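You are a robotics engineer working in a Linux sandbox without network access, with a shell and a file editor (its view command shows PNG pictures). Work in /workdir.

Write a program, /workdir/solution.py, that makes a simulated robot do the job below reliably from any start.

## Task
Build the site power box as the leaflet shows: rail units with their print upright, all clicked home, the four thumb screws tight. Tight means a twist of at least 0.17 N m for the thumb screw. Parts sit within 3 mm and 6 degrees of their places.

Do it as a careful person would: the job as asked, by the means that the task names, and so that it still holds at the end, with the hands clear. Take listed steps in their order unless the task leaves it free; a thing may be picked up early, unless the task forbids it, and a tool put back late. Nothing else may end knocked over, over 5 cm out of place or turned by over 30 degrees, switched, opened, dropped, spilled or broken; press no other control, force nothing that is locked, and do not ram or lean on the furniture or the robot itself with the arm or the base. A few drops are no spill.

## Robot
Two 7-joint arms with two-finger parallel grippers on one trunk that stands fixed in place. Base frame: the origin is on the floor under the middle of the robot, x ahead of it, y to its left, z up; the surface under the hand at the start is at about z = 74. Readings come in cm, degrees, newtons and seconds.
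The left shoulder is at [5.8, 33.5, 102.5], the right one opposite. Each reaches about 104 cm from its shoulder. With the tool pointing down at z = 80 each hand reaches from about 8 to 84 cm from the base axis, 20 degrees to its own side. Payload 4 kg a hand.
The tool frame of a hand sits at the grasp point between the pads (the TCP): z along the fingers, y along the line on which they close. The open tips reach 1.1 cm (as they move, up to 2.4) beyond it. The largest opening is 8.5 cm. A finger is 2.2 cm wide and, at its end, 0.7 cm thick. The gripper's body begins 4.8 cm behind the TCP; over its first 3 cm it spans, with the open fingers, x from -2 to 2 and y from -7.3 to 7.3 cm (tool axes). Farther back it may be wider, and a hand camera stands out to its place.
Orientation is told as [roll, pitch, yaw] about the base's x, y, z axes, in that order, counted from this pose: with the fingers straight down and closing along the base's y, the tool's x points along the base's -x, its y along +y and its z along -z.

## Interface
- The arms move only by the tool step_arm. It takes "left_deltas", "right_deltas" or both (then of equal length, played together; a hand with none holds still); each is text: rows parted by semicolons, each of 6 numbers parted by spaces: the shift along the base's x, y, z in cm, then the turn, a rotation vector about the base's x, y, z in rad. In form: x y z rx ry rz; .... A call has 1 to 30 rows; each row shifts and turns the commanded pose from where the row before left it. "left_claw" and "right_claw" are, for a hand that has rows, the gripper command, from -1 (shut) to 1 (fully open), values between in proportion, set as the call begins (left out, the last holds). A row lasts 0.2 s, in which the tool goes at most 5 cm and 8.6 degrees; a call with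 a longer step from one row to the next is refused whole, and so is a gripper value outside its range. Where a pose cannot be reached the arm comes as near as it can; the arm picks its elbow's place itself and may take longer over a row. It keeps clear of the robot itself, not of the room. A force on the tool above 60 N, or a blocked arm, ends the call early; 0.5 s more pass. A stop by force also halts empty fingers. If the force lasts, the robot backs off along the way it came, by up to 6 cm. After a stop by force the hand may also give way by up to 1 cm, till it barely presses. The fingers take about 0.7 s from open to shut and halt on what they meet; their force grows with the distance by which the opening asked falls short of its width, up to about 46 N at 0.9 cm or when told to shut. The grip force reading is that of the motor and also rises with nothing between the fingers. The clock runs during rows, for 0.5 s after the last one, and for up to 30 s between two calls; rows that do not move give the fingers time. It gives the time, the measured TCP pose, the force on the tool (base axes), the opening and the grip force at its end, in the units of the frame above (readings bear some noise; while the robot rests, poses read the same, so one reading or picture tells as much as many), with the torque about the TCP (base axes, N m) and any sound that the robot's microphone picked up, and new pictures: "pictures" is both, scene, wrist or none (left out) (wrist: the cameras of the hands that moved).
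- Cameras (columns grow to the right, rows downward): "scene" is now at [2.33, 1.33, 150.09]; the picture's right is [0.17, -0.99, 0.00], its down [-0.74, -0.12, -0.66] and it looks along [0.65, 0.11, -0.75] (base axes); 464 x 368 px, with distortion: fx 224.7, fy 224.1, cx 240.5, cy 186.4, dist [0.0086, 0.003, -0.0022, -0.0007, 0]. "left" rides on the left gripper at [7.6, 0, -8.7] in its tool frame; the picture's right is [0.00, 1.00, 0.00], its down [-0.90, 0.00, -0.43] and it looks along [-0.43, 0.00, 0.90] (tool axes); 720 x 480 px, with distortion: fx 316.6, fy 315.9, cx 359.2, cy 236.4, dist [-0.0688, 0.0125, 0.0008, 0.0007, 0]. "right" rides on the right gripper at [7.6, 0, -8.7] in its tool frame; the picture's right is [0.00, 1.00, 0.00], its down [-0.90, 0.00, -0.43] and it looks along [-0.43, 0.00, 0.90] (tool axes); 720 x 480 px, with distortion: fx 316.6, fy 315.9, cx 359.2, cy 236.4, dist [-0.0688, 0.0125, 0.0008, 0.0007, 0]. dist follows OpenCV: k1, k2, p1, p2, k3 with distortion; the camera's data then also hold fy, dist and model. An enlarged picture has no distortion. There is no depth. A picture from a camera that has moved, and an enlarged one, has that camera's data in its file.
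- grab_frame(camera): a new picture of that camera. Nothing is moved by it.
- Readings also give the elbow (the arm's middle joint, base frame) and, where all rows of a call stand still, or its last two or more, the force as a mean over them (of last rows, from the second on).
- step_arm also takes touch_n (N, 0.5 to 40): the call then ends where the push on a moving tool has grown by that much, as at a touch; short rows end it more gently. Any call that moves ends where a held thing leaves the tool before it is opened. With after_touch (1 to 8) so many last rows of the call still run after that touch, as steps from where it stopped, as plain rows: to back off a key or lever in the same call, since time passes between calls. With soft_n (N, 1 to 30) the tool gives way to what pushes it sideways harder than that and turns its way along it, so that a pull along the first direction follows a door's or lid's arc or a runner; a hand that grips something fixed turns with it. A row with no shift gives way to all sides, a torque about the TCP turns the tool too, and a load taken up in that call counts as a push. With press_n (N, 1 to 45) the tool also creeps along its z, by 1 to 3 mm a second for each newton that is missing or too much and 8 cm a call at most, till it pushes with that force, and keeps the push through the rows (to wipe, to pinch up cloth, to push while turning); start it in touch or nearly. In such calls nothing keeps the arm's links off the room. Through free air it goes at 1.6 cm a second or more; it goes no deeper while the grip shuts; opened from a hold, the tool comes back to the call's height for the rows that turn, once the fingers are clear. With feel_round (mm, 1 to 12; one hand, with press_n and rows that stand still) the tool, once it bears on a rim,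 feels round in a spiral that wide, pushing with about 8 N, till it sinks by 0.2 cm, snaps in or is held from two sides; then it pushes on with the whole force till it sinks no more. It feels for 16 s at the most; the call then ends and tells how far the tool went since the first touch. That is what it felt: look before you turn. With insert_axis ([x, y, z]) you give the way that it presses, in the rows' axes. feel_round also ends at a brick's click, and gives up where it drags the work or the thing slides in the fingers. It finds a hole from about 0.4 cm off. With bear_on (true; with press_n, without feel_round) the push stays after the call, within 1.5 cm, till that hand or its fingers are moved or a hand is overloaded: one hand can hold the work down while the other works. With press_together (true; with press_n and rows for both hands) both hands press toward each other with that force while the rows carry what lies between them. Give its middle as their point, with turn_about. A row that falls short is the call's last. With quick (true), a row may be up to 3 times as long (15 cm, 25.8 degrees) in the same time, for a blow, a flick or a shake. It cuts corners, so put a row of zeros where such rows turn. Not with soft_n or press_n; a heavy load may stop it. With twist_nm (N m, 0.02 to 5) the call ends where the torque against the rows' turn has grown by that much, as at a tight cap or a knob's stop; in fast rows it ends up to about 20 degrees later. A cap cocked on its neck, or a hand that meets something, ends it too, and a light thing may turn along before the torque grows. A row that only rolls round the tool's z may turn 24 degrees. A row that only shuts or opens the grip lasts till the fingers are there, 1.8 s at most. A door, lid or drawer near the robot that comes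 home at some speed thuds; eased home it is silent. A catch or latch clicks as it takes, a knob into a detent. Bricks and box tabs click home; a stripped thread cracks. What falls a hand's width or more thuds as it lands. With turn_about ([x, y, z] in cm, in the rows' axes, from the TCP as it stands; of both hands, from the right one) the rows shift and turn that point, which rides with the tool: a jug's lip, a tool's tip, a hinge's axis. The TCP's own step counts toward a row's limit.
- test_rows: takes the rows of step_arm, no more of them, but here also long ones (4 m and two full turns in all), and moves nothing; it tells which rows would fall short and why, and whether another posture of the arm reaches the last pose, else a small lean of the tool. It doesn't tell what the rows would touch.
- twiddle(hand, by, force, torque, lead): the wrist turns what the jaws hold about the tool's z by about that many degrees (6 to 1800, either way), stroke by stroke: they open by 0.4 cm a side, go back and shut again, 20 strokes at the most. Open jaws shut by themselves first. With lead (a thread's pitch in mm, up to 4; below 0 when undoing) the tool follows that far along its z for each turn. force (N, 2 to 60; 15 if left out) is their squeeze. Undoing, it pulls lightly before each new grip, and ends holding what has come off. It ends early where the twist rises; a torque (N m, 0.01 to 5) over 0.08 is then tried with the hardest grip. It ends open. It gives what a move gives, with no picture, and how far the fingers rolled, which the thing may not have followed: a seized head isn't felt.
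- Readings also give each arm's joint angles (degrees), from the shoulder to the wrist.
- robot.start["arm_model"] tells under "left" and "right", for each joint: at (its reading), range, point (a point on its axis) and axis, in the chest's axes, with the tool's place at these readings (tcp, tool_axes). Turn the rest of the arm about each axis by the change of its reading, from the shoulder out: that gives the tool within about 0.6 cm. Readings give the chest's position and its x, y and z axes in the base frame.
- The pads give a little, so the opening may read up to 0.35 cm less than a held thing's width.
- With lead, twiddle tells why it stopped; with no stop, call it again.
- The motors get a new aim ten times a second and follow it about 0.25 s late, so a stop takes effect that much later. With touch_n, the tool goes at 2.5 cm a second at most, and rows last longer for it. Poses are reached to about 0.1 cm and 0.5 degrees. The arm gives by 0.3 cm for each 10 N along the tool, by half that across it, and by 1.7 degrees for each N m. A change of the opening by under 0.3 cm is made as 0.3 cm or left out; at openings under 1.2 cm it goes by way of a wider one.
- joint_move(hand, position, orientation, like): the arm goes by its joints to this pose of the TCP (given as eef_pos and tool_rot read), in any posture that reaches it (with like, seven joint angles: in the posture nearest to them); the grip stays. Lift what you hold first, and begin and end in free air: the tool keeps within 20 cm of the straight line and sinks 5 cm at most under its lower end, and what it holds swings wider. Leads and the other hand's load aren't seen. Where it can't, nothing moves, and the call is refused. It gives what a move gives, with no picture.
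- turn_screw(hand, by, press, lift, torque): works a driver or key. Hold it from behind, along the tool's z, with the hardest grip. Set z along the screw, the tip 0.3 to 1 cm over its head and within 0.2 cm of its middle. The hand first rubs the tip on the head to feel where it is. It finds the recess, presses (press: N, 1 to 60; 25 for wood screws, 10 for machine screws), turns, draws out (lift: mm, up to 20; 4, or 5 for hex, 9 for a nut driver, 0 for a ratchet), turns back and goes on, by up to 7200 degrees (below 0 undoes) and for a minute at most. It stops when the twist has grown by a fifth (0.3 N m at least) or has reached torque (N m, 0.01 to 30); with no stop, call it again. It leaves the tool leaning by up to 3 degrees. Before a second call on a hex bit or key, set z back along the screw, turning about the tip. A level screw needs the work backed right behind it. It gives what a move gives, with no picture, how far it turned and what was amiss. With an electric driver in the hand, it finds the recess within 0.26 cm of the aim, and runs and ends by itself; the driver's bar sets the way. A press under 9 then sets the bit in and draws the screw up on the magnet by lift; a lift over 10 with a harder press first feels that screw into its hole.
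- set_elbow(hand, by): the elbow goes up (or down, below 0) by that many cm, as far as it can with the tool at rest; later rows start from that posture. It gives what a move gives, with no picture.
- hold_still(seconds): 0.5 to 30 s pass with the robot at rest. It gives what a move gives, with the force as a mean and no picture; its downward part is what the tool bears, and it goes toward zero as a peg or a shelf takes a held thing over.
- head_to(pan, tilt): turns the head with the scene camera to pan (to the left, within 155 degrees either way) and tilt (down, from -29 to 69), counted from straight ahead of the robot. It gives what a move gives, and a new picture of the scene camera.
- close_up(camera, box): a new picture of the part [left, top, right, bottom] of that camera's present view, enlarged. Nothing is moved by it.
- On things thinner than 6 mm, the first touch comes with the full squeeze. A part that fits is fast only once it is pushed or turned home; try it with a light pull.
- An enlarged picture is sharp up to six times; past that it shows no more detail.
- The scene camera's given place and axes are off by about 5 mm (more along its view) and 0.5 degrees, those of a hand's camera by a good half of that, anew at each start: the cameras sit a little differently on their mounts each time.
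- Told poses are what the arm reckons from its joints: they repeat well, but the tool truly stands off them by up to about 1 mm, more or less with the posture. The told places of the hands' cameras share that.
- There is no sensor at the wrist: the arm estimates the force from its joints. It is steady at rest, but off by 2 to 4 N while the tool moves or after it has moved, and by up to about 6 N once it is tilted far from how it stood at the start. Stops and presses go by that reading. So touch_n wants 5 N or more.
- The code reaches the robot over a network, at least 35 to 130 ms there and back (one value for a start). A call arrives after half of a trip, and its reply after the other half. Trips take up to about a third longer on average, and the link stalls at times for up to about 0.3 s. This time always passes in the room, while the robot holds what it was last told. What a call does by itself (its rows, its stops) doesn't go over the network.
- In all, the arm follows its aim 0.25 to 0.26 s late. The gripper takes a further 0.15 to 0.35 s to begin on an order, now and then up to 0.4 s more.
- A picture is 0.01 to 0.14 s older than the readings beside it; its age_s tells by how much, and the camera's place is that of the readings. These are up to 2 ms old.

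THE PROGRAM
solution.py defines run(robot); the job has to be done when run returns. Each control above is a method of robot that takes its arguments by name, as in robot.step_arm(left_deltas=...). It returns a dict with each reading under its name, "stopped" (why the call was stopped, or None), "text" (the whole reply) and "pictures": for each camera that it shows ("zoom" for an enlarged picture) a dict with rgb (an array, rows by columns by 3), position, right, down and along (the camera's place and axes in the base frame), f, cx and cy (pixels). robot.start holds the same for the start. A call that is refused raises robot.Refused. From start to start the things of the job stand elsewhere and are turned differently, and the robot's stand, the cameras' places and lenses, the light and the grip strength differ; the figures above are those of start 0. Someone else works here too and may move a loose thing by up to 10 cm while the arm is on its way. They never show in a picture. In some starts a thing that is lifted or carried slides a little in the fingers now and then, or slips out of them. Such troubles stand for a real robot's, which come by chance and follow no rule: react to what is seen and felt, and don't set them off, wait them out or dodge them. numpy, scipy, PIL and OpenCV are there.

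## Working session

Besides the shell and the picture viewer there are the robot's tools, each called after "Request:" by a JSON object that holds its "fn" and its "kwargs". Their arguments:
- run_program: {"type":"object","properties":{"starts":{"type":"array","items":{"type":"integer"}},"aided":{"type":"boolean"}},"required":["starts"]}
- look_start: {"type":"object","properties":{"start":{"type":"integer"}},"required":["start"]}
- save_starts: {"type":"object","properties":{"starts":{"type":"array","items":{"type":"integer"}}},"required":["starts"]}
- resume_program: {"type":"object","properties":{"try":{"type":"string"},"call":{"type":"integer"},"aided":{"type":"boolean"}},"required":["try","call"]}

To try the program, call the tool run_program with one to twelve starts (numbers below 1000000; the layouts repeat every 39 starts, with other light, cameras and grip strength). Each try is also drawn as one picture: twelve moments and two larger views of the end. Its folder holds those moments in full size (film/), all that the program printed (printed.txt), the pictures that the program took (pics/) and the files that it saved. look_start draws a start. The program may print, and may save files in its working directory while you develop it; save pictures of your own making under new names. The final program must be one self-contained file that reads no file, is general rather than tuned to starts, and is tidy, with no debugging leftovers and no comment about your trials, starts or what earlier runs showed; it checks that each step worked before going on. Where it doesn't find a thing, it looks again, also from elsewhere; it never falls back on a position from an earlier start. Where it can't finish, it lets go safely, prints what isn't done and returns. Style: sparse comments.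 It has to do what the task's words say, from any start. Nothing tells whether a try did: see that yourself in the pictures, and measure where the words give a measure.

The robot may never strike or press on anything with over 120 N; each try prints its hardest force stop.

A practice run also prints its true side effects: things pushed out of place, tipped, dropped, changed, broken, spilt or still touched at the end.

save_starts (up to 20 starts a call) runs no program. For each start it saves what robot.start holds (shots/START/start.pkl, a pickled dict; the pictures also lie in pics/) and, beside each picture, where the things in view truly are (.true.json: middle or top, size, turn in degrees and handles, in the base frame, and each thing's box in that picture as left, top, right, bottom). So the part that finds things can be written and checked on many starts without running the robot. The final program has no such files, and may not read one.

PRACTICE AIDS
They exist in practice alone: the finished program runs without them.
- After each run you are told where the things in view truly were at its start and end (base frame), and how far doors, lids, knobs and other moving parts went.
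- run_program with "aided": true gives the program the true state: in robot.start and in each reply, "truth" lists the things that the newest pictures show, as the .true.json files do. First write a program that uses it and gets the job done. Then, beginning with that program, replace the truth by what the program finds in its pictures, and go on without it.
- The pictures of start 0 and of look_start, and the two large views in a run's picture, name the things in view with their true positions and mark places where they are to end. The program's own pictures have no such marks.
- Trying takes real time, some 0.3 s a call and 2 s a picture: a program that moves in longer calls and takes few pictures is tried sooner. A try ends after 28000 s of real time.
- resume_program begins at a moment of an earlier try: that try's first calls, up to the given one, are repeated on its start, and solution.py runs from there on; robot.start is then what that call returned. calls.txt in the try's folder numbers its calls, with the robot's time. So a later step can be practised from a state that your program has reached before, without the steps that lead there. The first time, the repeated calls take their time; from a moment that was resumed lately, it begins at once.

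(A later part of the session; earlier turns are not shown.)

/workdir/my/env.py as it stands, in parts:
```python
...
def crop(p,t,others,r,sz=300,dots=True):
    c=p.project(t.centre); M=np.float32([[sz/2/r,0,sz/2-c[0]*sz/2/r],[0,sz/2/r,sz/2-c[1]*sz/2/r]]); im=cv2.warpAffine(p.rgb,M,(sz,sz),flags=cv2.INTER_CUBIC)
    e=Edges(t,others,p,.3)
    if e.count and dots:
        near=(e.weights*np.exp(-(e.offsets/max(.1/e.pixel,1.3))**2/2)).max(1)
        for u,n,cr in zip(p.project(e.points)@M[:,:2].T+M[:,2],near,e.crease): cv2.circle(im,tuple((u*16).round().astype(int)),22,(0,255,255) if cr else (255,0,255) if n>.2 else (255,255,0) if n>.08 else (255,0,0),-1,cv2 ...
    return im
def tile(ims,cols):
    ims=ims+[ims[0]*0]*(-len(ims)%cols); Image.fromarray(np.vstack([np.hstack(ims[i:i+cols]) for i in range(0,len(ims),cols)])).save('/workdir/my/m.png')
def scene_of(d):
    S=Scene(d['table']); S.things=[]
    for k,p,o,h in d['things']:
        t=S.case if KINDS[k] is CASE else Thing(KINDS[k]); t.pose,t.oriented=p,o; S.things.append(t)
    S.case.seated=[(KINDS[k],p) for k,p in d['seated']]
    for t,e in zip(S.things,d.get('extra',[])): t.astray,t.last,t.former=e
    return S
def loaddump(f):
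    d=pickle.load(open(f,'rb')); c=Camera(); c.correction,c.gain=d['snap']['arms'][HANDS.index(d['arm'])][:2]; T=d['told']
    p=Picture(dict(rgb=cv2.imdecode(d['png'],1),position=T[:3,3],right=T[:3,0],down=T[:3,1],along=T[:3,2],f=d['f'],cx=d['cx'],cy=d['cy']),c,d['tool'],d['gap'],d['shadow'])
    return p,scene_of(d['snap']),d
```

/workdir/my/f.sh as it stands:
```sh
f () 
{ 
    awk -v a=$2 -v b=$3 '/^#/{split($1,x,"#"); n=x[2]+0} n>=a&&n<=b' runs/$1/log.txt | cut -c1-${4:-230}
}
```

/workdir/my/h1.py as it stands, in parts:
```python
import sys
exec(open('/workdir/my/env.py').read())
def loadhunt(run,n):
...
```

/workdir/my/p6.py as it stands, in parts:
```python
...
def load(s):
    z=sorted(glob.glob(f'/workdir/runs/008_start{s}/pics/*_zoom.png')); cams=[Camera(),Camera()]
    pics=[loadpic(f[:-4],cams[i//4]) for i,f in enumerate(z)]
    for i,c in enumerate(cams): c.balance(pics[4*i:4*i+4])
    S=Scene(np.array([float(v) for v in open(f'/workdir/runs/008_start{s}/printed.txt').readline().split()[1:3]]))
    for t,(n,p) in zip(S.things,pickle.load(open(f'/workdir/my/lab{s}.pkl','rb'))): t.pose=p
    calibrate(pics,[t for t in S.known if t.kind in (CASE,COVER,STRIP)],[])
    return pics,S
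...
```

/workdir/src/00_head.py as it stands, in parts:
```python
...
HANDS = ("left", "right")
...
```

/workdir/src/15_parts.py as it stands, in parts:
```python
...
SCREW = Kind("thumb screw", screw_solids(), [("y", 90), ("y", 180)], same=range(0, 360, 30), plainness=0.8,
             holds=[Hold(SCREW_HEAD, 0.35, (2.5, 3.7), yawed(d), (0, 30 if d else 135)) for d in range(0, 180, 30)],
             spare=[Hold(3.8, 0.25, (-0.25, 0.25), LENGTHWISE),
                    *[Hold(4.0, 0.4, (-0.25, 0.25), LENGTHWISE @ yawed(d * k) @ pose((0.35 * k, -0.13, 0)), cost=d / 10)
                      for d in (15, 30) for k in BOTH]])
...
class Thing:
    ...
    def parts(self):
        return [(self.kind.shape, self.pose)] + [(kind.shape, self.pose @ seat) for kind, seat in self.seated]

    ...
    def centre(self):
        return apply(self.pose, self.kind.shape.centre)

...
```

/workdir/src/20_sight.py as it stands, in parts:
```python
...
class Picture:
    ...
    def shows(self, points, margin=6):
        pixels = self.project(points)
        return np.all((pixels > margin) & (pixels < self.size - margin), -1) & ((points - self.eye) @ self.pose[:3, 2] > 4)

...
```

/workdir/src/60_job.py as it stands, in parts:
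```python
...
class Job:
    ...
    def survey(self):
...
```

```bash
cd /workdir; . my/f.sh; f 024_start95 62 103 170 | grep -v "look\|NOTE" ; cat > /tmp/k.py <<'E'
exec(open('/workdir/my/env.py').read())
S=scene_of(pickle.load(open('runs/024_start82/survey.pkl','rb'))); ims=[]
print([(t.centre.round(1)) for t in S.known if t.kind is SCREW])
t=min(S.known,key=lambda t:np.linalg.norm(t.centre-(55,16.4,75)))
for f in sorted(glob.glob('runs/024_start82/p0[0-2]*.pkl')):
    p,_,d=loaddump(f); p.camera.correction,p.camera.gain=pickle.load(open('runs/024_start82/survey.pkl','rb'))['arms'][HANDS.index(d['arm'])][:2]
    if p.shows(t.centre): ims.append(crop(p,t,S.parts(t),70))
for c in (64,73,86,95):
    p,S,d=loaddump(f'runs/024_start95/p{c:03d}.pkl'); t=min(S.known,key=lambda t:np.linalg.norm(t.centre-(79,-8,75))); ims.append(crop(p,t,S.parts(t),100))
tile(ims,4)
E
python /tmp/k.py
```

```text
#62 162s step_ Ldeltas=2 | [70.49 22.66 79.02] t8 F[ 1.  1. -1.] g5.08  
#63 170s step_ Ldeltas=21 Lclaw=1.0 | [ 35.89  48.08 105.04] t0 F[ 0.  1. -1.] g8.51  
#64 174s step_ Rdeltas=14 Rclaw=1.0 | [77.47 -9.75 85.19] t15 F[ 0. -0. -1.] g8.51  
TAKE thumb screw right cost 9.4 w4.0 tilt 15/15 [79.37 -8.29 75.1 ] t90 h-122  -> [ 61.07 -28.27  75.1 ] t90 h-121
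#66 180s step_ Rdeltas=2 Rclaw=0.2 | [ 78.43 -10.04  81.54] t15 F[-1. -0. -0.] g5.12  
#67 182s step_ Rdeltas=3 touch_n=12 | [ 78.38 -10.04  77.2 ] t15 F[ 1.  2. -1.] g5.12  
#68 183s step_ Rdeltas=1 Rclaw=-1.0 | [78.35 -9.99 77.29] t15 F[-1.  1. -2.] g2.57 STOP  1 : the held thing left the tool; the commanded pose is now the measured one 
#69 184s step_ Rdeltas=1 Rclaw=0.2 | [78.35 -9.99 77.29] t15 F[-0.  0. -2.] g5.12  
#70 185s step_ Rdeltas=1 | [ 78.39 -10.01  79.36] t15 F[1. 1. 0.] g5.12  
FAILED the fingers did not close on the thumb screw
#71 188s step_ Rdeltas=8 Rclaw=1.0 | [ 66.75  -3.15 103.74] t25 F[ 1. -1. -1.] g8.51  
#73 194s step_ Rdeltas=6 Rclaw=1.0 | [77.57 -9.24 84.64] t15 F[ 0. -0. -1.] g8.51  
TAKE thumb screw right cost 8.5 w4.0 tilt 15/15 [79.38 -7.56 75.1 ] t90 h-115  -> [ 60.7 -28.1  75.1] t90 h-108
#75 200s step_ Rdeltas=2 Rclaw=0.2 | [78.42 -9.43 80.36] t15 F[ 1. -0. -2.] g5.12  
#76 202s step_ Rdeltas=2 touch_n=12 | [78.52 -9.37 76.9 ] t15 F[ 1. -1.  2.] g5.12  
#77 204s step_ Rdeltas=1 Rclaw=-1.0 | [78.6  -9.36 77.27] t16 F[ 1. -0.  4.] g2.61  
#78 205s step_ Rdeltas=1 Rclaw=0.2 | [78.5  -9.34 76.84] t15 F[1. 0. 1.] g5.08  
#79 206s step_ Rdeltas=1 | [78.43 -9.37 78.8 ] t15 F[ 1. -1.  0.] g5.08  
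FAILED the fingers did not close on the thumb screw
#80 208s step_ Rdeltas=8 Rclaw=1.0 | [ 65.21  -9.29 103.82] t25 F[ 0.  2. -0.] g8.51  
#82 212s step_ Rdeltas=13 Rclaw=1.0 | [ 36.01 -48.05 105.06] t0 F[ 1. -0.  1.] g8.51  
#83 215s step_ Ldeltas=14 Lclaw=1.0 | [70.41  7.03 91.64] t45 F[-0.  2.  5.] g8.51  
#85 224s step_ Ldeltas=14 Lclaw=1.0 | [ 35.94  48.04 105.1 ] t0 F[1. 2. 1.] g8.51  
#86 227s step_ Rdeltas=14 Rclaw=1.0 | [77.84 -7.97 85.23] t15 F[ 0. -0.  0.] g8.51  
TAKE thumb screw right cost 8.5 w3.8 tilt 15/15 [79.24 -6.83 75.1 ] t90 h-106  -> [ 60.49 -28.04  75.1 ] t90 h-102
#88 233s step_ Rdeltas=2 Rclaw=0.15 | [78.52 -8.62 81.44] t15 F[ 1.  0. -1.] g4.92  
#89 235s step_ Rdeltas=3 touch_n=12 | [78.52 -8.66 77.43] t15 F[1. 1. 1.] g4.92  
#90 237s step_ Rdeltas=1 Rclaw=-1.0 | [78.54 -8.63 77.47] t15 F[0. 1. 3.] g2.51  
#91 238s step_ Rdeltas=1 Rclaw=0.15 | [78.52 -8.66 77.34] t15 F[1. 1. 2.] g4.88  
#92 239s step_ Rdeltas=1 | [78.58 -8.63 79.38] t15 F[ 1.  0. -2.] g4.88  
FAILED the fingers did not close on the thumb screw
#93 242s step_ Rdeltas=8 Rclaw=1.0 | [ 65.26  -8.74 103.67] t25 F[ 2.  1. -1.] g8.51  
#95 248s step_ Rdeltas=7 Rclaw=1.0 | [77.59 -7.7  84.59] t23 F[1. 1. 0.] g8.51  
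TAKE thumb screw right cost 8.4 w4.0 tilt 23/23 [79.69 -6.34 75.1 ] t90 h-111  -> [44.66 14.36 75.1 ] t90 h41
#97 254s step_ Rdeltas=2 Rclaw=0.2 | [78.62 -8.29 80.56] t23 F[0. 2. 0.] g5.12  
#98 257s step_ Rdeltas=2 touch_n=12 | [78.67 -8.17 76.81] t23 F[1. 2. 1.] g5.12  
#99 259s step_ Rdeltas=1 Rclaw=-1.0 | [78.78 -8.12 77.2 ] t23 F[ 0. -0.  3.] g2.64  
#100 260s step_ Rdeltas=1 Rclaw=0.2 | [78.72 -8.11 77.18] t23 F[ 0. -1. -0.] g5.12  
#101 261s step_ Rdeltas=1 | [78.69 -8.16 78.83] t23 F[-0.  1. -0.] g5.12  
FAILED the fingers did not close on the thumb screw
#102 264s step_ Rdeltas=9 Rclaw=1.0 | [ 65.67  -8.08 103.79] t25 F[1. 1. 0.] g8.51  
[array([60.9, 34. , 75.1]), array([54.7, 18.3, 75.1]), array([52.2, 34.5, 75.1]), array([41.2, 10.7, 75.1])]Traceback (most recent call last):
  File "/tmp/k.py", line 9, in <module>
    p,S,d=loaddump(f'runs/024_start95/p{c:03d}.pkl'); t=min(S.known,key=lambda t:np.linalg.norm(t.centre-(79,-8,75))); ims.append(crop(p,t,S.parts(t),100))
          ~~~~~~~~^^^^^^^^^^^^^^^^^^^^^^^^^^^^^^^^^^
  File "<string>", line 56, in loaddump
FileNotFoundError: [Errno 2] No such file or directory: 'runs/024_start95/p064.pkl'
```

View /workdir/my/m.png

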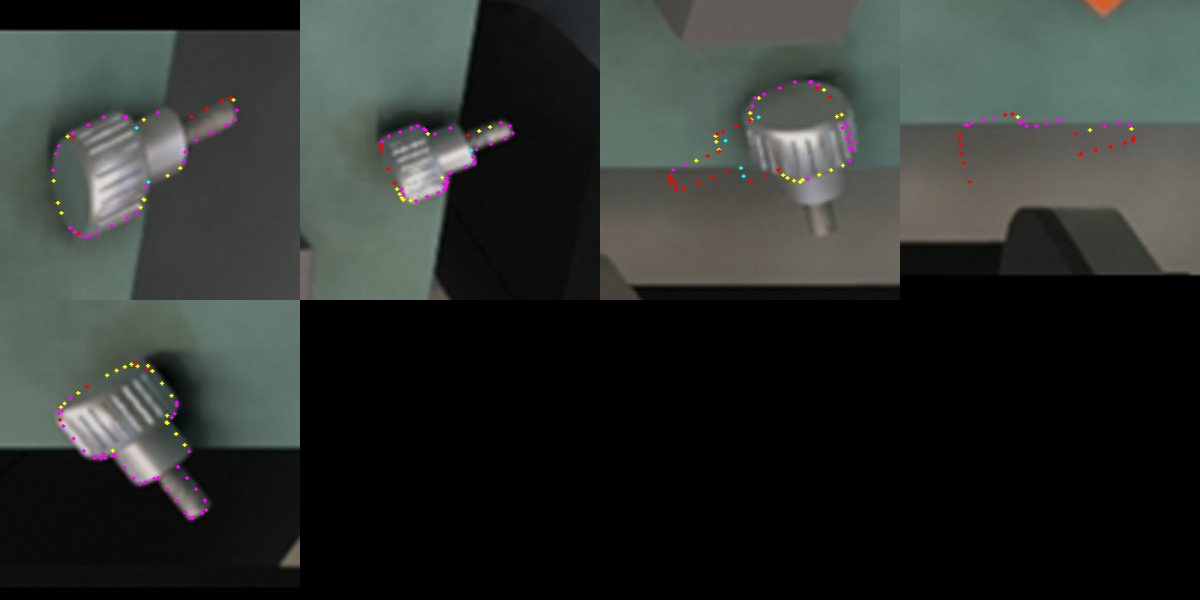

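```bash
cd /workdir; wc -l src/*.py; ls
```

```text
   111 src/00_head.py
    53 src/05_col.py
   121 src/10_shape.py
   242 src/15_parts.py
   420 src/20_sight.py
   189 src/30_scene.py
   110 src/35_room.py
   256 src/40_arm.py
   245 src/50_plan.py
   399 src/60_job.py
  2146 total
my
pics
runs
shots
solution.py
src
start0
```

```bash
cd /workdir; cat src/15_parts.py src/35_room.py
```

```text
# ---------------------------------------------------------------- the parts

BOTH = (-1, 1)
FLOOR, RIM = 0.6, 5.4
RIBS = -11.7 + np.r_[0, 4, 8 + 2.2 * np.arange(8)]
RAIL_Y, POCKET_Y, BUSBAR_Y = 4.2, -5.4, -0.7
POCKETS = (-7.6, 0, 7.6)
SCREW_HEAD, SCREW_TRAVEL, SCREW_TURN = 2.2, 0.6, 2160
BOSSES = [(13.3 * a, 8.0 * b) for a, b in ((-1, -1), (1, 1), (1, -1), (-1, 1))]


def case_solids():
    wall = (FLOOR, RIM)
    solids = [block("black", 14.5, (8.83 * k, 9.2 * k), wall) for k in BOTH]
    solids += [block("black", (-14.5, -14.13), (1.4 * k, 9.2 * k), wall) for k in BOTH]
    solids += [block("black", (14.13, 14.5), 9.2, wall), block("black", (-14.5, -14.13), 1.4, (FLOOR, 2.0))]
    solids += [block("floor", 14.5, 9.2, (0, FLOOR)), block("steel", 11.7, (RAIL_Y - 1.72, RAIL_Y + 1.72), (FLOOR, 1.1))]
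    solids += [drum("black", [(FLOOR, 0.8), (RIM, 0.8)], x, y, 16) for x, y in BOSSES]
    solids += [block("black", (x - 0.15, x + 0.15), (RAIL_Y - 2.4, RAIL_Y + 2.4), (FLOOR, 1.65), top=0.08) for x in RIBS]
    for x, k in itertools.product(POCKETS, BOTH):
        solids += [block("black", (x + 2.05 * k, x + 2.35 * k), (POCKET_Y - 2.05, POCKET_Y + 2.05), (FLOOR, 1.58), top=0.08),
                   block("black", (x - 2.35, x + 2.35), (POCKET_Y + 1.75 * k, POCKET_Y + 2.05 * k), (FLOOR, 1.58), top=0.08)]
    for k in BOTH:
        solids.append(block("black", (7.62 * k, 7.88 * k), (BUSBAR_Y - 0.8, BUSBAR_Y + 0.8), (FLOOR, 1.97)))
        solids += [block("black", (6.4 * k, 7.7 * k), (BUSBAR_Y + 0.55 * j, BUSBAR_Y + 0.8 * j), (FLOOR, 1.97)) for j in BOTH]
    return solids


def cover_solids():
    through = (0.49, 0.91)
    solids = [slab("yellow", 14.5, 9.2, [(0.5, 0.7), (0.9, 0.7)]), block(None, 11.65, (RAIL_Y - 2.37, RAIL_Y + 2.37), through)]
    solids += [drum(None, [(z, 2.31) for z in through], x, POCKET_Y) for x in POCKETS]
    solids += [disc("black", 0.37, 0.9, x, y) for x, y in BOSSES]
    solids.append(block("black", 4.9, (-1.77, -0.43), (3.1, 4.3), top=0.12, bottom=0.12))
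    for k in BOTH:
        solids += [block("black", (4.0 * k, 4.9 * k), (-1.7, -0.5), (0.9, 3.3)), block("black", 10, (8.5 * k, 8.78 * k), (0, 0.5)),
                   block("yellow", (12.26 * k, 12.56 * k), (RAIL_Y - 1.5, RAIL_Y + 1.5), (0.9, 1.4))]
        solids += [block("yellow", (7.5 * k, 10 * k), (RAIL_Y + 2.77 * j, RAIL_Y + 3.07 * j), (0.9, 1.4)) for j in BOTH]
    return solids


def unit_solids(colour, half, lever=None, dot=None):
    solids = [block(colour, half, 4, (0.55, 4.4)), block(colour, half, 2.25, (4.4, 6), top=0.15)]
    solids += [block(colour, half, (1.8 * k, 4 * k), (0, 0.55), bottom=0.17) for k in BOTH]
    if lever:
        return solids + [block(lever, half - 0.3, (-1.17, -0.32), (6, 6.8), top=0.1)]
    return solids + [drum(dot, [(6, 0.38), (6.08, 0.33)], y=-0.8, sides=12)]


def outlet_solids(colour):
    return [drum(colour, [(4.6, 2.18), (7.55, 2.18), (7.8, 1.98)], sides=32),
            slab(colour, 2.7, 2.7, [(4.05, 0.17), (4.13, 0.25), (4.52, 0.25), (4.6, 0.17)]),
            block("slate", 2, 1.7, (0, 4.05), bottom=0.2), disc("black", 0.36, 7.8, y=-0.86),
            *[disc("black", 0.26, 7.8, 0.77 * k, 0.47) for k in BOTH]]


def gland_solids():
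    solids = [block("white", 0.25, 1.34, (0, 3.4))]
    for k in BOTH:
        outward = pose((0, 0, 1.7), turn("y", 90 * k))
        solids += [block("white", (0.25 * k, 0.6 * k), 1.9, (0, 3.4)), moved(disc("black", 0.6, 1.7), outward),
                   moved(drum("white", [(0.6, 1.3), (1.4, 1.3), (1.7, 1.0)], sides=6), outward)]
    return solids


def busbar_solids():
    return [block("copper", 7.2, 0.34, (1.8, 2.7)), block("black", 7.5, 0.5, (0, 1.8))]


def screw_solids():
    return [drum("steel", [(2.4, 0.95), (2.55, 1.1), (3.65, 1.1), (3.8, 0.95)]),
            drum("steel", [(1.4, 0.66), (2.4, 0.66)], sides=16), drum("steel", [(0, 0.25), (1.4, 0.25)], sides=12)]


def leaflet_solids():
    sheet = np.array([(x, y, z) for x in span(21) for y, z in ((0, 0), (14, 26.6), (14.3, 26.6), (0.3, 0))])
    return [("paper", sheet), block("floor", 21, (0.3, 19), (0, 0.2))]


def strip_solids():
    return [block("wood", 8.45, 1.4, (0, 1.6))]


class Hold(NamedTuple):
    """Two opposite faces, across the y axis of a frame in the part, and the leans about y from which to take them."""
    width: float
    x: float
    z: tuple
    frame: np.ndarray = np.eye(4)
    leans: tuple = (0, 45)
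    cost: float = 0.0


class Kind:
    """A sort of thing: its shape, how it may lie, the turns that leave its outline alike or all of it the same, and its holds."""

    def __init__(self, name, solids, lying=(), alike=(0,), same=(0,), holds=(), spare=(), colour=None, plainness=1.0):
        self.name, self.solids, self.lying, self.holds, self.spare, self.plainness = name, solids, lying, holds, spare, plainness
        self.alike, self.same = yawed(alike), yawed(same)
        self.colour = MATERIALS.index(colour or solids[0][0])
        self.marks = [MATERIALS.index(solids[-1][0])]

    @cached_property
    def shape(self):
        return Shape(self.solids)

    @cached_property
    def rests(self):
        """Poses on the table, upright first, with the middle over the origin."""
        return np.array([self.lowered(pose(rotation=turn(*way))) for way in [("x", 0), *self.lying]])

    def lowered(self, at):
        """A pose turned alike, with the middle over the origin and the lowest corner on the table."""
        x, y, _ = at[:3, :3] @ self.shape.centre
        return pose((-x, -y, TABLE_Z - (self.shape.corners @ at[2, :3]).min()), at[:3, :3])

    def at_rest(self, at):
        return angle(self.settled(at), at) < 7 and abs(apply(self.settled(at), self.shape.centre) - apply(at, self.shape.centre))[2] < 0.45

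    def settled(self, at):
        """The nearest pose in which it rests on the table."""
        rests = (self.rests[:, None] @ self.alike[:2]).reshape(-1, 4, 4)
        rest = rests[np.argmax(rests[:, 2, :3] @ at[2, :3])]
        relative = at[:3, :3] @ rest[:3, :3].T
        degrees = np.degrees(np.arctan2(relative[1, 0] - relative[0, 1], relative[0, 0] + relative[1, 1]))
        return pose(apply(at, self.shape.centre) * (1, 1, 0), turn("z", degrees)) @ rest


def rail_unit(name, colour, half, **mark):
    ends = [pose((0, 0, 2.2), turn("x", 90 * k)) for k in BOTH]
    holds = [Hold(4.5, half, (4.4, 5.85), leans=(0, 90)), Hold(8.0, half, (1.5, 4.4), leans=(30, 135), cost=3.5),
             *[Hold(4.4, half, (2.35, 3.85), end, (45, 135), 1.0) for end in ends]]
    spare = [*[Hold(4.4, half, (2.35, 3.85), end, (0, 30), 1.0) for end in ends], *[Hold(2 * half, 2, (1.5, 4), end @ yawed(90)) for end in ends],
             Hold(2 * half, 2.25, (3.5, 6), yawed(90), cost=1.0), Hold(2 * half, 4, (-3, -0.55), pose(rotation=DOWN) @ yawed(90))]
    return Kind(name, unit_solids(colour, half, **mark), [("y", 90)], (0, 180), holds=holds, spare=spare)


def outlet(name, colour):
    holds, spare = [Hold(4.36, 0.4, (4.6, 7.55), yawed(d), (0, 30 if d % 90 else 90)) for d in range(0, 180, 30)], []
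    for width, half, frame in ((3.4, 2, yawed(0)), (4, 1.7, yawed(90))):
        holds.append(Hold(width, half, (1.2, 4.0), frame, (75, 135), 0.5))
        spare += [Hold(width, half, (-2.5, 0), frame @ pose(rotation=DOWN), (0, 30)), Hold(5.4, 2.4, (4.05, 4.6), frame, (45, 135), 2.0)]
    return Kind(name, outlet_solids(colour), [("y", 80), ("x", 76)], (0, 180, 90, 270), holds=holds, spare=spare)


CASE = Kind("case", case_solids(), colour="floor")
LEAFLET = Kind("leaflet", leaflet_solids(), plainness=0.6)
STRIP = Kind("screw holder", strip_solids(), alike=(0, 180), same=(0, 180))
GLAND = Kind("cable gland", gland_solids(), alike=(0, 180), same=(0, 180),
             holds=[Hold(3.4, 0.8, (0.9, 2.5), yawed(90))],
             spare=[Hold(3.4, 0.8, (0.9, 2.5), yawed(90), (60, 135)), Hold(3.8, 0.6, (0.2, 3.2), leans=(0, 135), cost=1.0)])
BUSBAR = Kind("busbar", busbar_solids(), [("x", 90)], (0, 180), (0, 180),
              [Hold(1.0, 7, (0.2, 1.8)), Hold(0.68, 7, (1.8, 2.7), cost=1.0)], plainness=0.75)
MAIN = rail_unit("main switch", "red", 1.8, lever="black")
TRIP = rail_unit("earth leakage trip", "grey", 1.8, lever="blue")
SURGE = rail_unit("surge arrester", "orange", 0.9, dot="green")
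LAMP = rail_unit("supply lamp", "black", 0.9, dot="red")
BREAKER = rail_unit("circuit breaker", "white", 0.9, lever="black")
NEUTRAL = rail_unit("neutral block", "blue", 0.9, dot="brass")
EARTH = rail_unit("earth block", "green", 0.9, dot="brass")
RAIL_UNITS = [MAIN, TRIP, SURGE, LAMP, BREAKER, BREAKER, BREAKER, NEUTRAL, EARTH]
YELLOW_OUTLET, BLUE_OUTLET = outlet("yellow outlet", "yellow"), outlet("blue outlet", "blue")
OUTLETS = [YELLOW_OUTLET, BLUE_OUTLET, BLUE_OUTLET]
COVER = Kind("cover", cover_solids(), holds=[Hold(1.34, 3.5, (3.2, 4.2), pose((0, -1.1, 0)))])
LENGTHWISE = pose((0, 0, 1.9), turn("y", -90)) @ yawed(90)
SCREW = Kind("thumb screw", screw_solids(), [("y", 90), ("y", 180)], same=range(0, 360, 30), plainness=0.8,
             holds=[Hold(SCREW_HEAD, 0.35, (2.5, 3.7), yawed(d), (0, 30 if d else 135)) for d in range(0, 180, 30)],
             spare=[Hold(3.8, 0.25, (-0.25, 0.25), LENGTHWISE),
                    *[Hold(4.0, 0.4, (-0.25, 0.25), LENGTHWISE @ yawed(d * k) @ pose((0.35 * k, -0.13, 0)), cost=d / 10)
                      for d in (15, 30) for k in BOTH]])
WINDOW = Kind("window", [block("glass", 12.2, 2.7, (0, 2.4))], alike=(0, 180), same=(0, 180), holds=[Hold(5.4, 11, (0.2, 2.4))],
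              plainness=0.8)

# The leaflet's order, with each part's place in the case.
STEPS = [(GLAND, (-14.315, 0, 2.0)), (BUSBAR, (0, BUSBAR_Y, FLOOR)),
         *[(kind, (x, RAIL_Y, FLOOR)) for kind, x in zip(RAIL_UNITS, (RIBS[1:] + RIBS[:-1]) / 2)],
         *[(kind, (x, POCKET_Y, FLOOR)) for kind, x in zip(OUTLETS, POCKETS)],
         (COVER, (0, 0, RIM - 0.5)), *[(SCREW, (x, y, RIM - 1.0)) for x, y in BOSSES], (WINDOW, (0, RAIL_Y, RIM + 0.4))]


class Thing:
    """One thing. It is astray when it does not simply rest on the table, and lost when it has no pose."""

    def __init__(self, kind, at=None):
        self.kind, self.pose, self.seated, self.oriented = kind, at, [], len(kind.alike) <= len(kind.same)
        self.former = self.last = None
        self.astray, self.trust, self.handled, self.shunned = False, 1, 0, []

    def put(self, at):
        self.pose = min(at @ self.kind.same, key=lambda twin: twin[2, 0]) if self.astray else self.kind.settled(at)

    def copy(self, at):
        twin = copy.copy(self)
        twin.pose = at
        return twin

    @property
    def parts(self):
        return [(self.kind.shape, self.pose)] + [(kind.shape, self.pose @ seat) for kind, seat in self.seated]

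    @property
    def centre(self):
        return apply(self.pose, self.kind.shape.centre)

    @property
    def footprint(self):
        return cv2.convexHull(np.float32(apply(self.pose, self.kind.shape.corners)[:, :2]))

    def overlaps(self, other):
        a, b = self.footprint, other.footprint + np.float32([0.013, 0.007])
        return cv2.intersectConvexConvex(a, b)[0] > 0.25 * min(cv2.contourArea(a), cv2.contourArea(b))


def fingertip(gap):
    """How far the tips reach beyond the tool's origin."""
    return np.sqrt(5.75 ** 2 - (gap / 2 - 0.57) ** 2) - 3.3


def hand_boxes(shut, opening):
    """The room that the gripper takes between two gaps, in its tool frame: fingertips, links and body."""
    tip, root, inner, outer = fingertip(shut), fingertip(opening), shut / 2, opening / 2
    tips = [box for k in BOTH for box in ((1.1, (k * inner, k * (outer + 0.7)), (root - 3.75, tip)),
                                          (0.75, (k * outer, k * (outer + 1.3)), (root - 3.9, tip - 0.65)))]
    links = [(1.6, (k * (inner + 0.2), k * (outer + 3.3)), (root - 6, tip - 3.8)) for k in BOTH] + [(2, 6.1 + 0.16 * opening, (-9.5, -4.8))]
    body = [(3.8, 3.8, (-20, -10)), ((-5.4, -3), 1.6, (-12, -8.2)), ((3.5, 9.8), 1.6, (-12, -8.2)),
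            ((3.5, 8), 4.7, (-17, -14)), (4.8, 4.8, (-36, -20))]
    return tips, links, body


def box_points(boxes, step):
    """Points over the faces of boxes."""
    found = []
    for box in boxes:
        points = grid(*[spaced(*span(side), step) for side in box])
        found.append(points[((points == points.min(0)) | (points == points.max(0))).any(1)])
    return np.vstack(found)


@lru_cache(64)
def finger_shape(gap):
    tips, links, _ = hand_boxes(gap, gap)
    return Shape([block("black", *[np.add(span(side), (-0.1, 0.1)) for side in box]) for box in tips + links])


# ---------------------------------------------------------------- room to move, ways to hold

class Relief:
    """The height of the table and of all that stands on it, grown by several margins."""
    CELL = 0.125
    MARGINS = (0.125, 0.5, 1.25, 2.0)

    def __init__(self, table, parts):
        self.origin = table - TABLE_HALF
        heights = np.full((2 * TABLE_HALF / self.CELL).astype(int), TABLE_Z, np.float32)
        for shape, at in parts:
            for index in np.flatnonzero(~shape.hollow):
                cells = (apply(at, shape.solids[index])[:, :2] - self.origin) / self.CELL
                low, high = np.clip([cells.min(0), cells.max(0) + 2], 0, heights.shape).astype(int)
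                window = heights[low[0]:high[0], low[1]:high[1]]
                if window.size:
                    inside = cv2.fillConvexPoly(np.zeros(window.shape, np.uint8), cv2.convexHull(np.int32((cells - low)[:, ::-1] * 8)), 1, shift=3)
                    xs, ys = [self.origin[k] + self.CELL * np.arange(low[k], high[k]) for k in (0, 1)]
                    tops = [-(a * xs[:, None] + b * ys + d) / c for a, b, c, d in shape.planes[shape.owner == index] @ inv(at) if c > 0.3]
                    np.maximum(window, np.min(tops, 0) * inside, out=window)
        widths = [2 * round(margin / self.CELL) + 1 for margin in self.MARGINS]
        kernels = [cv2.getStructuringElement(cv2.MORPH_ELLIPSE if w < 30 else cv2.MORPH_RECT, (w, w)) for w in widths]
        self.levels = [cv2.dilate(heights, kernel) + margin for kernel, margin in zip(kernels, self.MARGINS)]

    def under(self, points, level):
        cells = np.clip(((points[..., :2] - self.origin) / self.CELL + 0.5).astype(int), 0, np.subtract(self.levels[0].shape, 1))
        return self.levels[level][cells[..., 0], cells[..., 1]]

    def lacking(self, poses, points, level):
        """How much higher each pose has to be for its points to be clear."""
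        points = apply(poses, points)
        return (self.under(points, level) - points[..., 2]).max(-1)


@lru_cache(64)
def hand_points(shut, opening):
    tips, links, body = hand_boxes(shut, opening)
    tips = box_points(tips, 0.4)
    return tips[(tips[:, 2] > fingertip(shut) - 0.7) | (np.abs(tips[:, 0]) > 0.74)], box_points(links, 1.1), box_points(body, 2.5)


@lru_cache(64)
def bulk_points(kind):
    corners = kind.shape.corners
    return box_points([np.transpose([corners.min(0), corners.max(0)])], 2.0)


def has_room(tools, widths, openings, relief, give=0.0):
    """Whether the hand, opened for a grasp, is clear of the relief at each tool pose."""
    result = np.zeros(len(tools), bool)
    widths, openings = np.broadcast_to(widths, len(tools)), np.broadcast_to(openings, len(tools))
    for width, opening in set(zip(widths, openings)):
        rest = np.flatnonzero((widths == width) & (openings == opening))
        for level, points in enumerate(hand_points(width, opening)):
            rest = rest[relief.lacking(tools[rest], points, level) < give]
        result[rest] = True
    return result


class Grasp(NamedTuple):
    """A tool pose in a part's frame, with the gaps shut and open; grasps of one family differ only in their place."""
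    tool: np.ndarray
    width: float
    opening: float
    cost: float
    family: int


class Grasps(list):
    """The ways to hold a kind; the spare holds are for awkward cases."""

    def __init__(self, kind, spare):
        super().__init__()
        for width, half, (bottom, top), frame, (least, most), extra in [*kind.holds, *kind.spare * spare]:
            face = grid(spaced(-half, half, 0.15), [0], spaced(bottom, top, 0.15))
            tips, links, body = hand_boxes(width + 0.3, width + 0.3)
            edges = np.vstack([box_points(tips, 0.55) * (1.12, 1, 1), box_points(links, 1.0), box_points(body[1:3], 1.5)])
            reach = min(half + 0.8, 4)
            places = grid(spaced(-reach, reach, 0.15 if half < 3 else 0.8), [0], np.arange(top + 0.1, bottom - 1.2, -0.15))
            leans = spaced(-most, most, 7.5 if spare else 15)
            for lean, flip in itertools.product(leans[np.abs(leans) >= least], (0, 180)):
                tools = backed(pose(places, turn("y", lean) @ turn("z", flip) @ DOWN), fingertip(width))
                local = apply(inv(tools), face) - (0, 0, fingertip(width))
                touching = (np.abs(local[..., 0]) < 1.1) & (local[..., 2] < 0) & (local[..., 2] > -3.5)
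                area = touching.mean(1) * 2 * half * (top - bottom)
                middle = touching @ face / np.maximum(touching.sum(1), 1)[:, None]
                off_centre = np.abs(np.sum(touching * local[..., 0], 1)) / np.maximum(touching.sum(1), 1)
                deep = np.sum(touching * -local[..., 2], 1) / np.maximum(touching.sum(1), 1)
                full = min(2 * half, 2.2) * min(top - bottom, 2.0)
                cost = (0.8 * np.maximum(full / (area + 1e-3), 1) + (middle[:, 0] / max(half / 3, 1)) ** 2 + 2 * off_centre ** 2
                        + np.maximum(deep - 1.3, 0))
                tools, spots, cost = frame @ tools[cost < 5], places[cost < 5], cost[cost < 5] + extra
                points, family = apply(tools, edges), len(self)
                inside = np.all((points > kind.shape.corners.min(0) - 0.2) & (points < kind.shape.corners.max(0) + 0.2), -1)
                if inside.any():
                    inside[inside] = kind.shape.clearance(points[inside]) < 0.12
                free = np.flatnonzero(~inside.any(1))
                free = free[np.argsort(cost[free])]
                for k in free[np.union1d(*[np.unique(spots[free, axis], return_index=True)[1] for axis in (0, 2)])]:
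                    self += [Grasp(tools[k], width, min(width + room, WIDEST), cost[k] + tight, family) for room, tight in ((1.1, 0), (0.55, 1.5))]
        self.tools, self.widths, self.openings, self.costs, self.families = map(np.array, zip(*self))


grasps_of = lru_cache(None)(Grasps)


def tilt(tools):
    return np.degrees(np.arccos(np.clip(-tools[..., 2, 2], -1, 1)))
```

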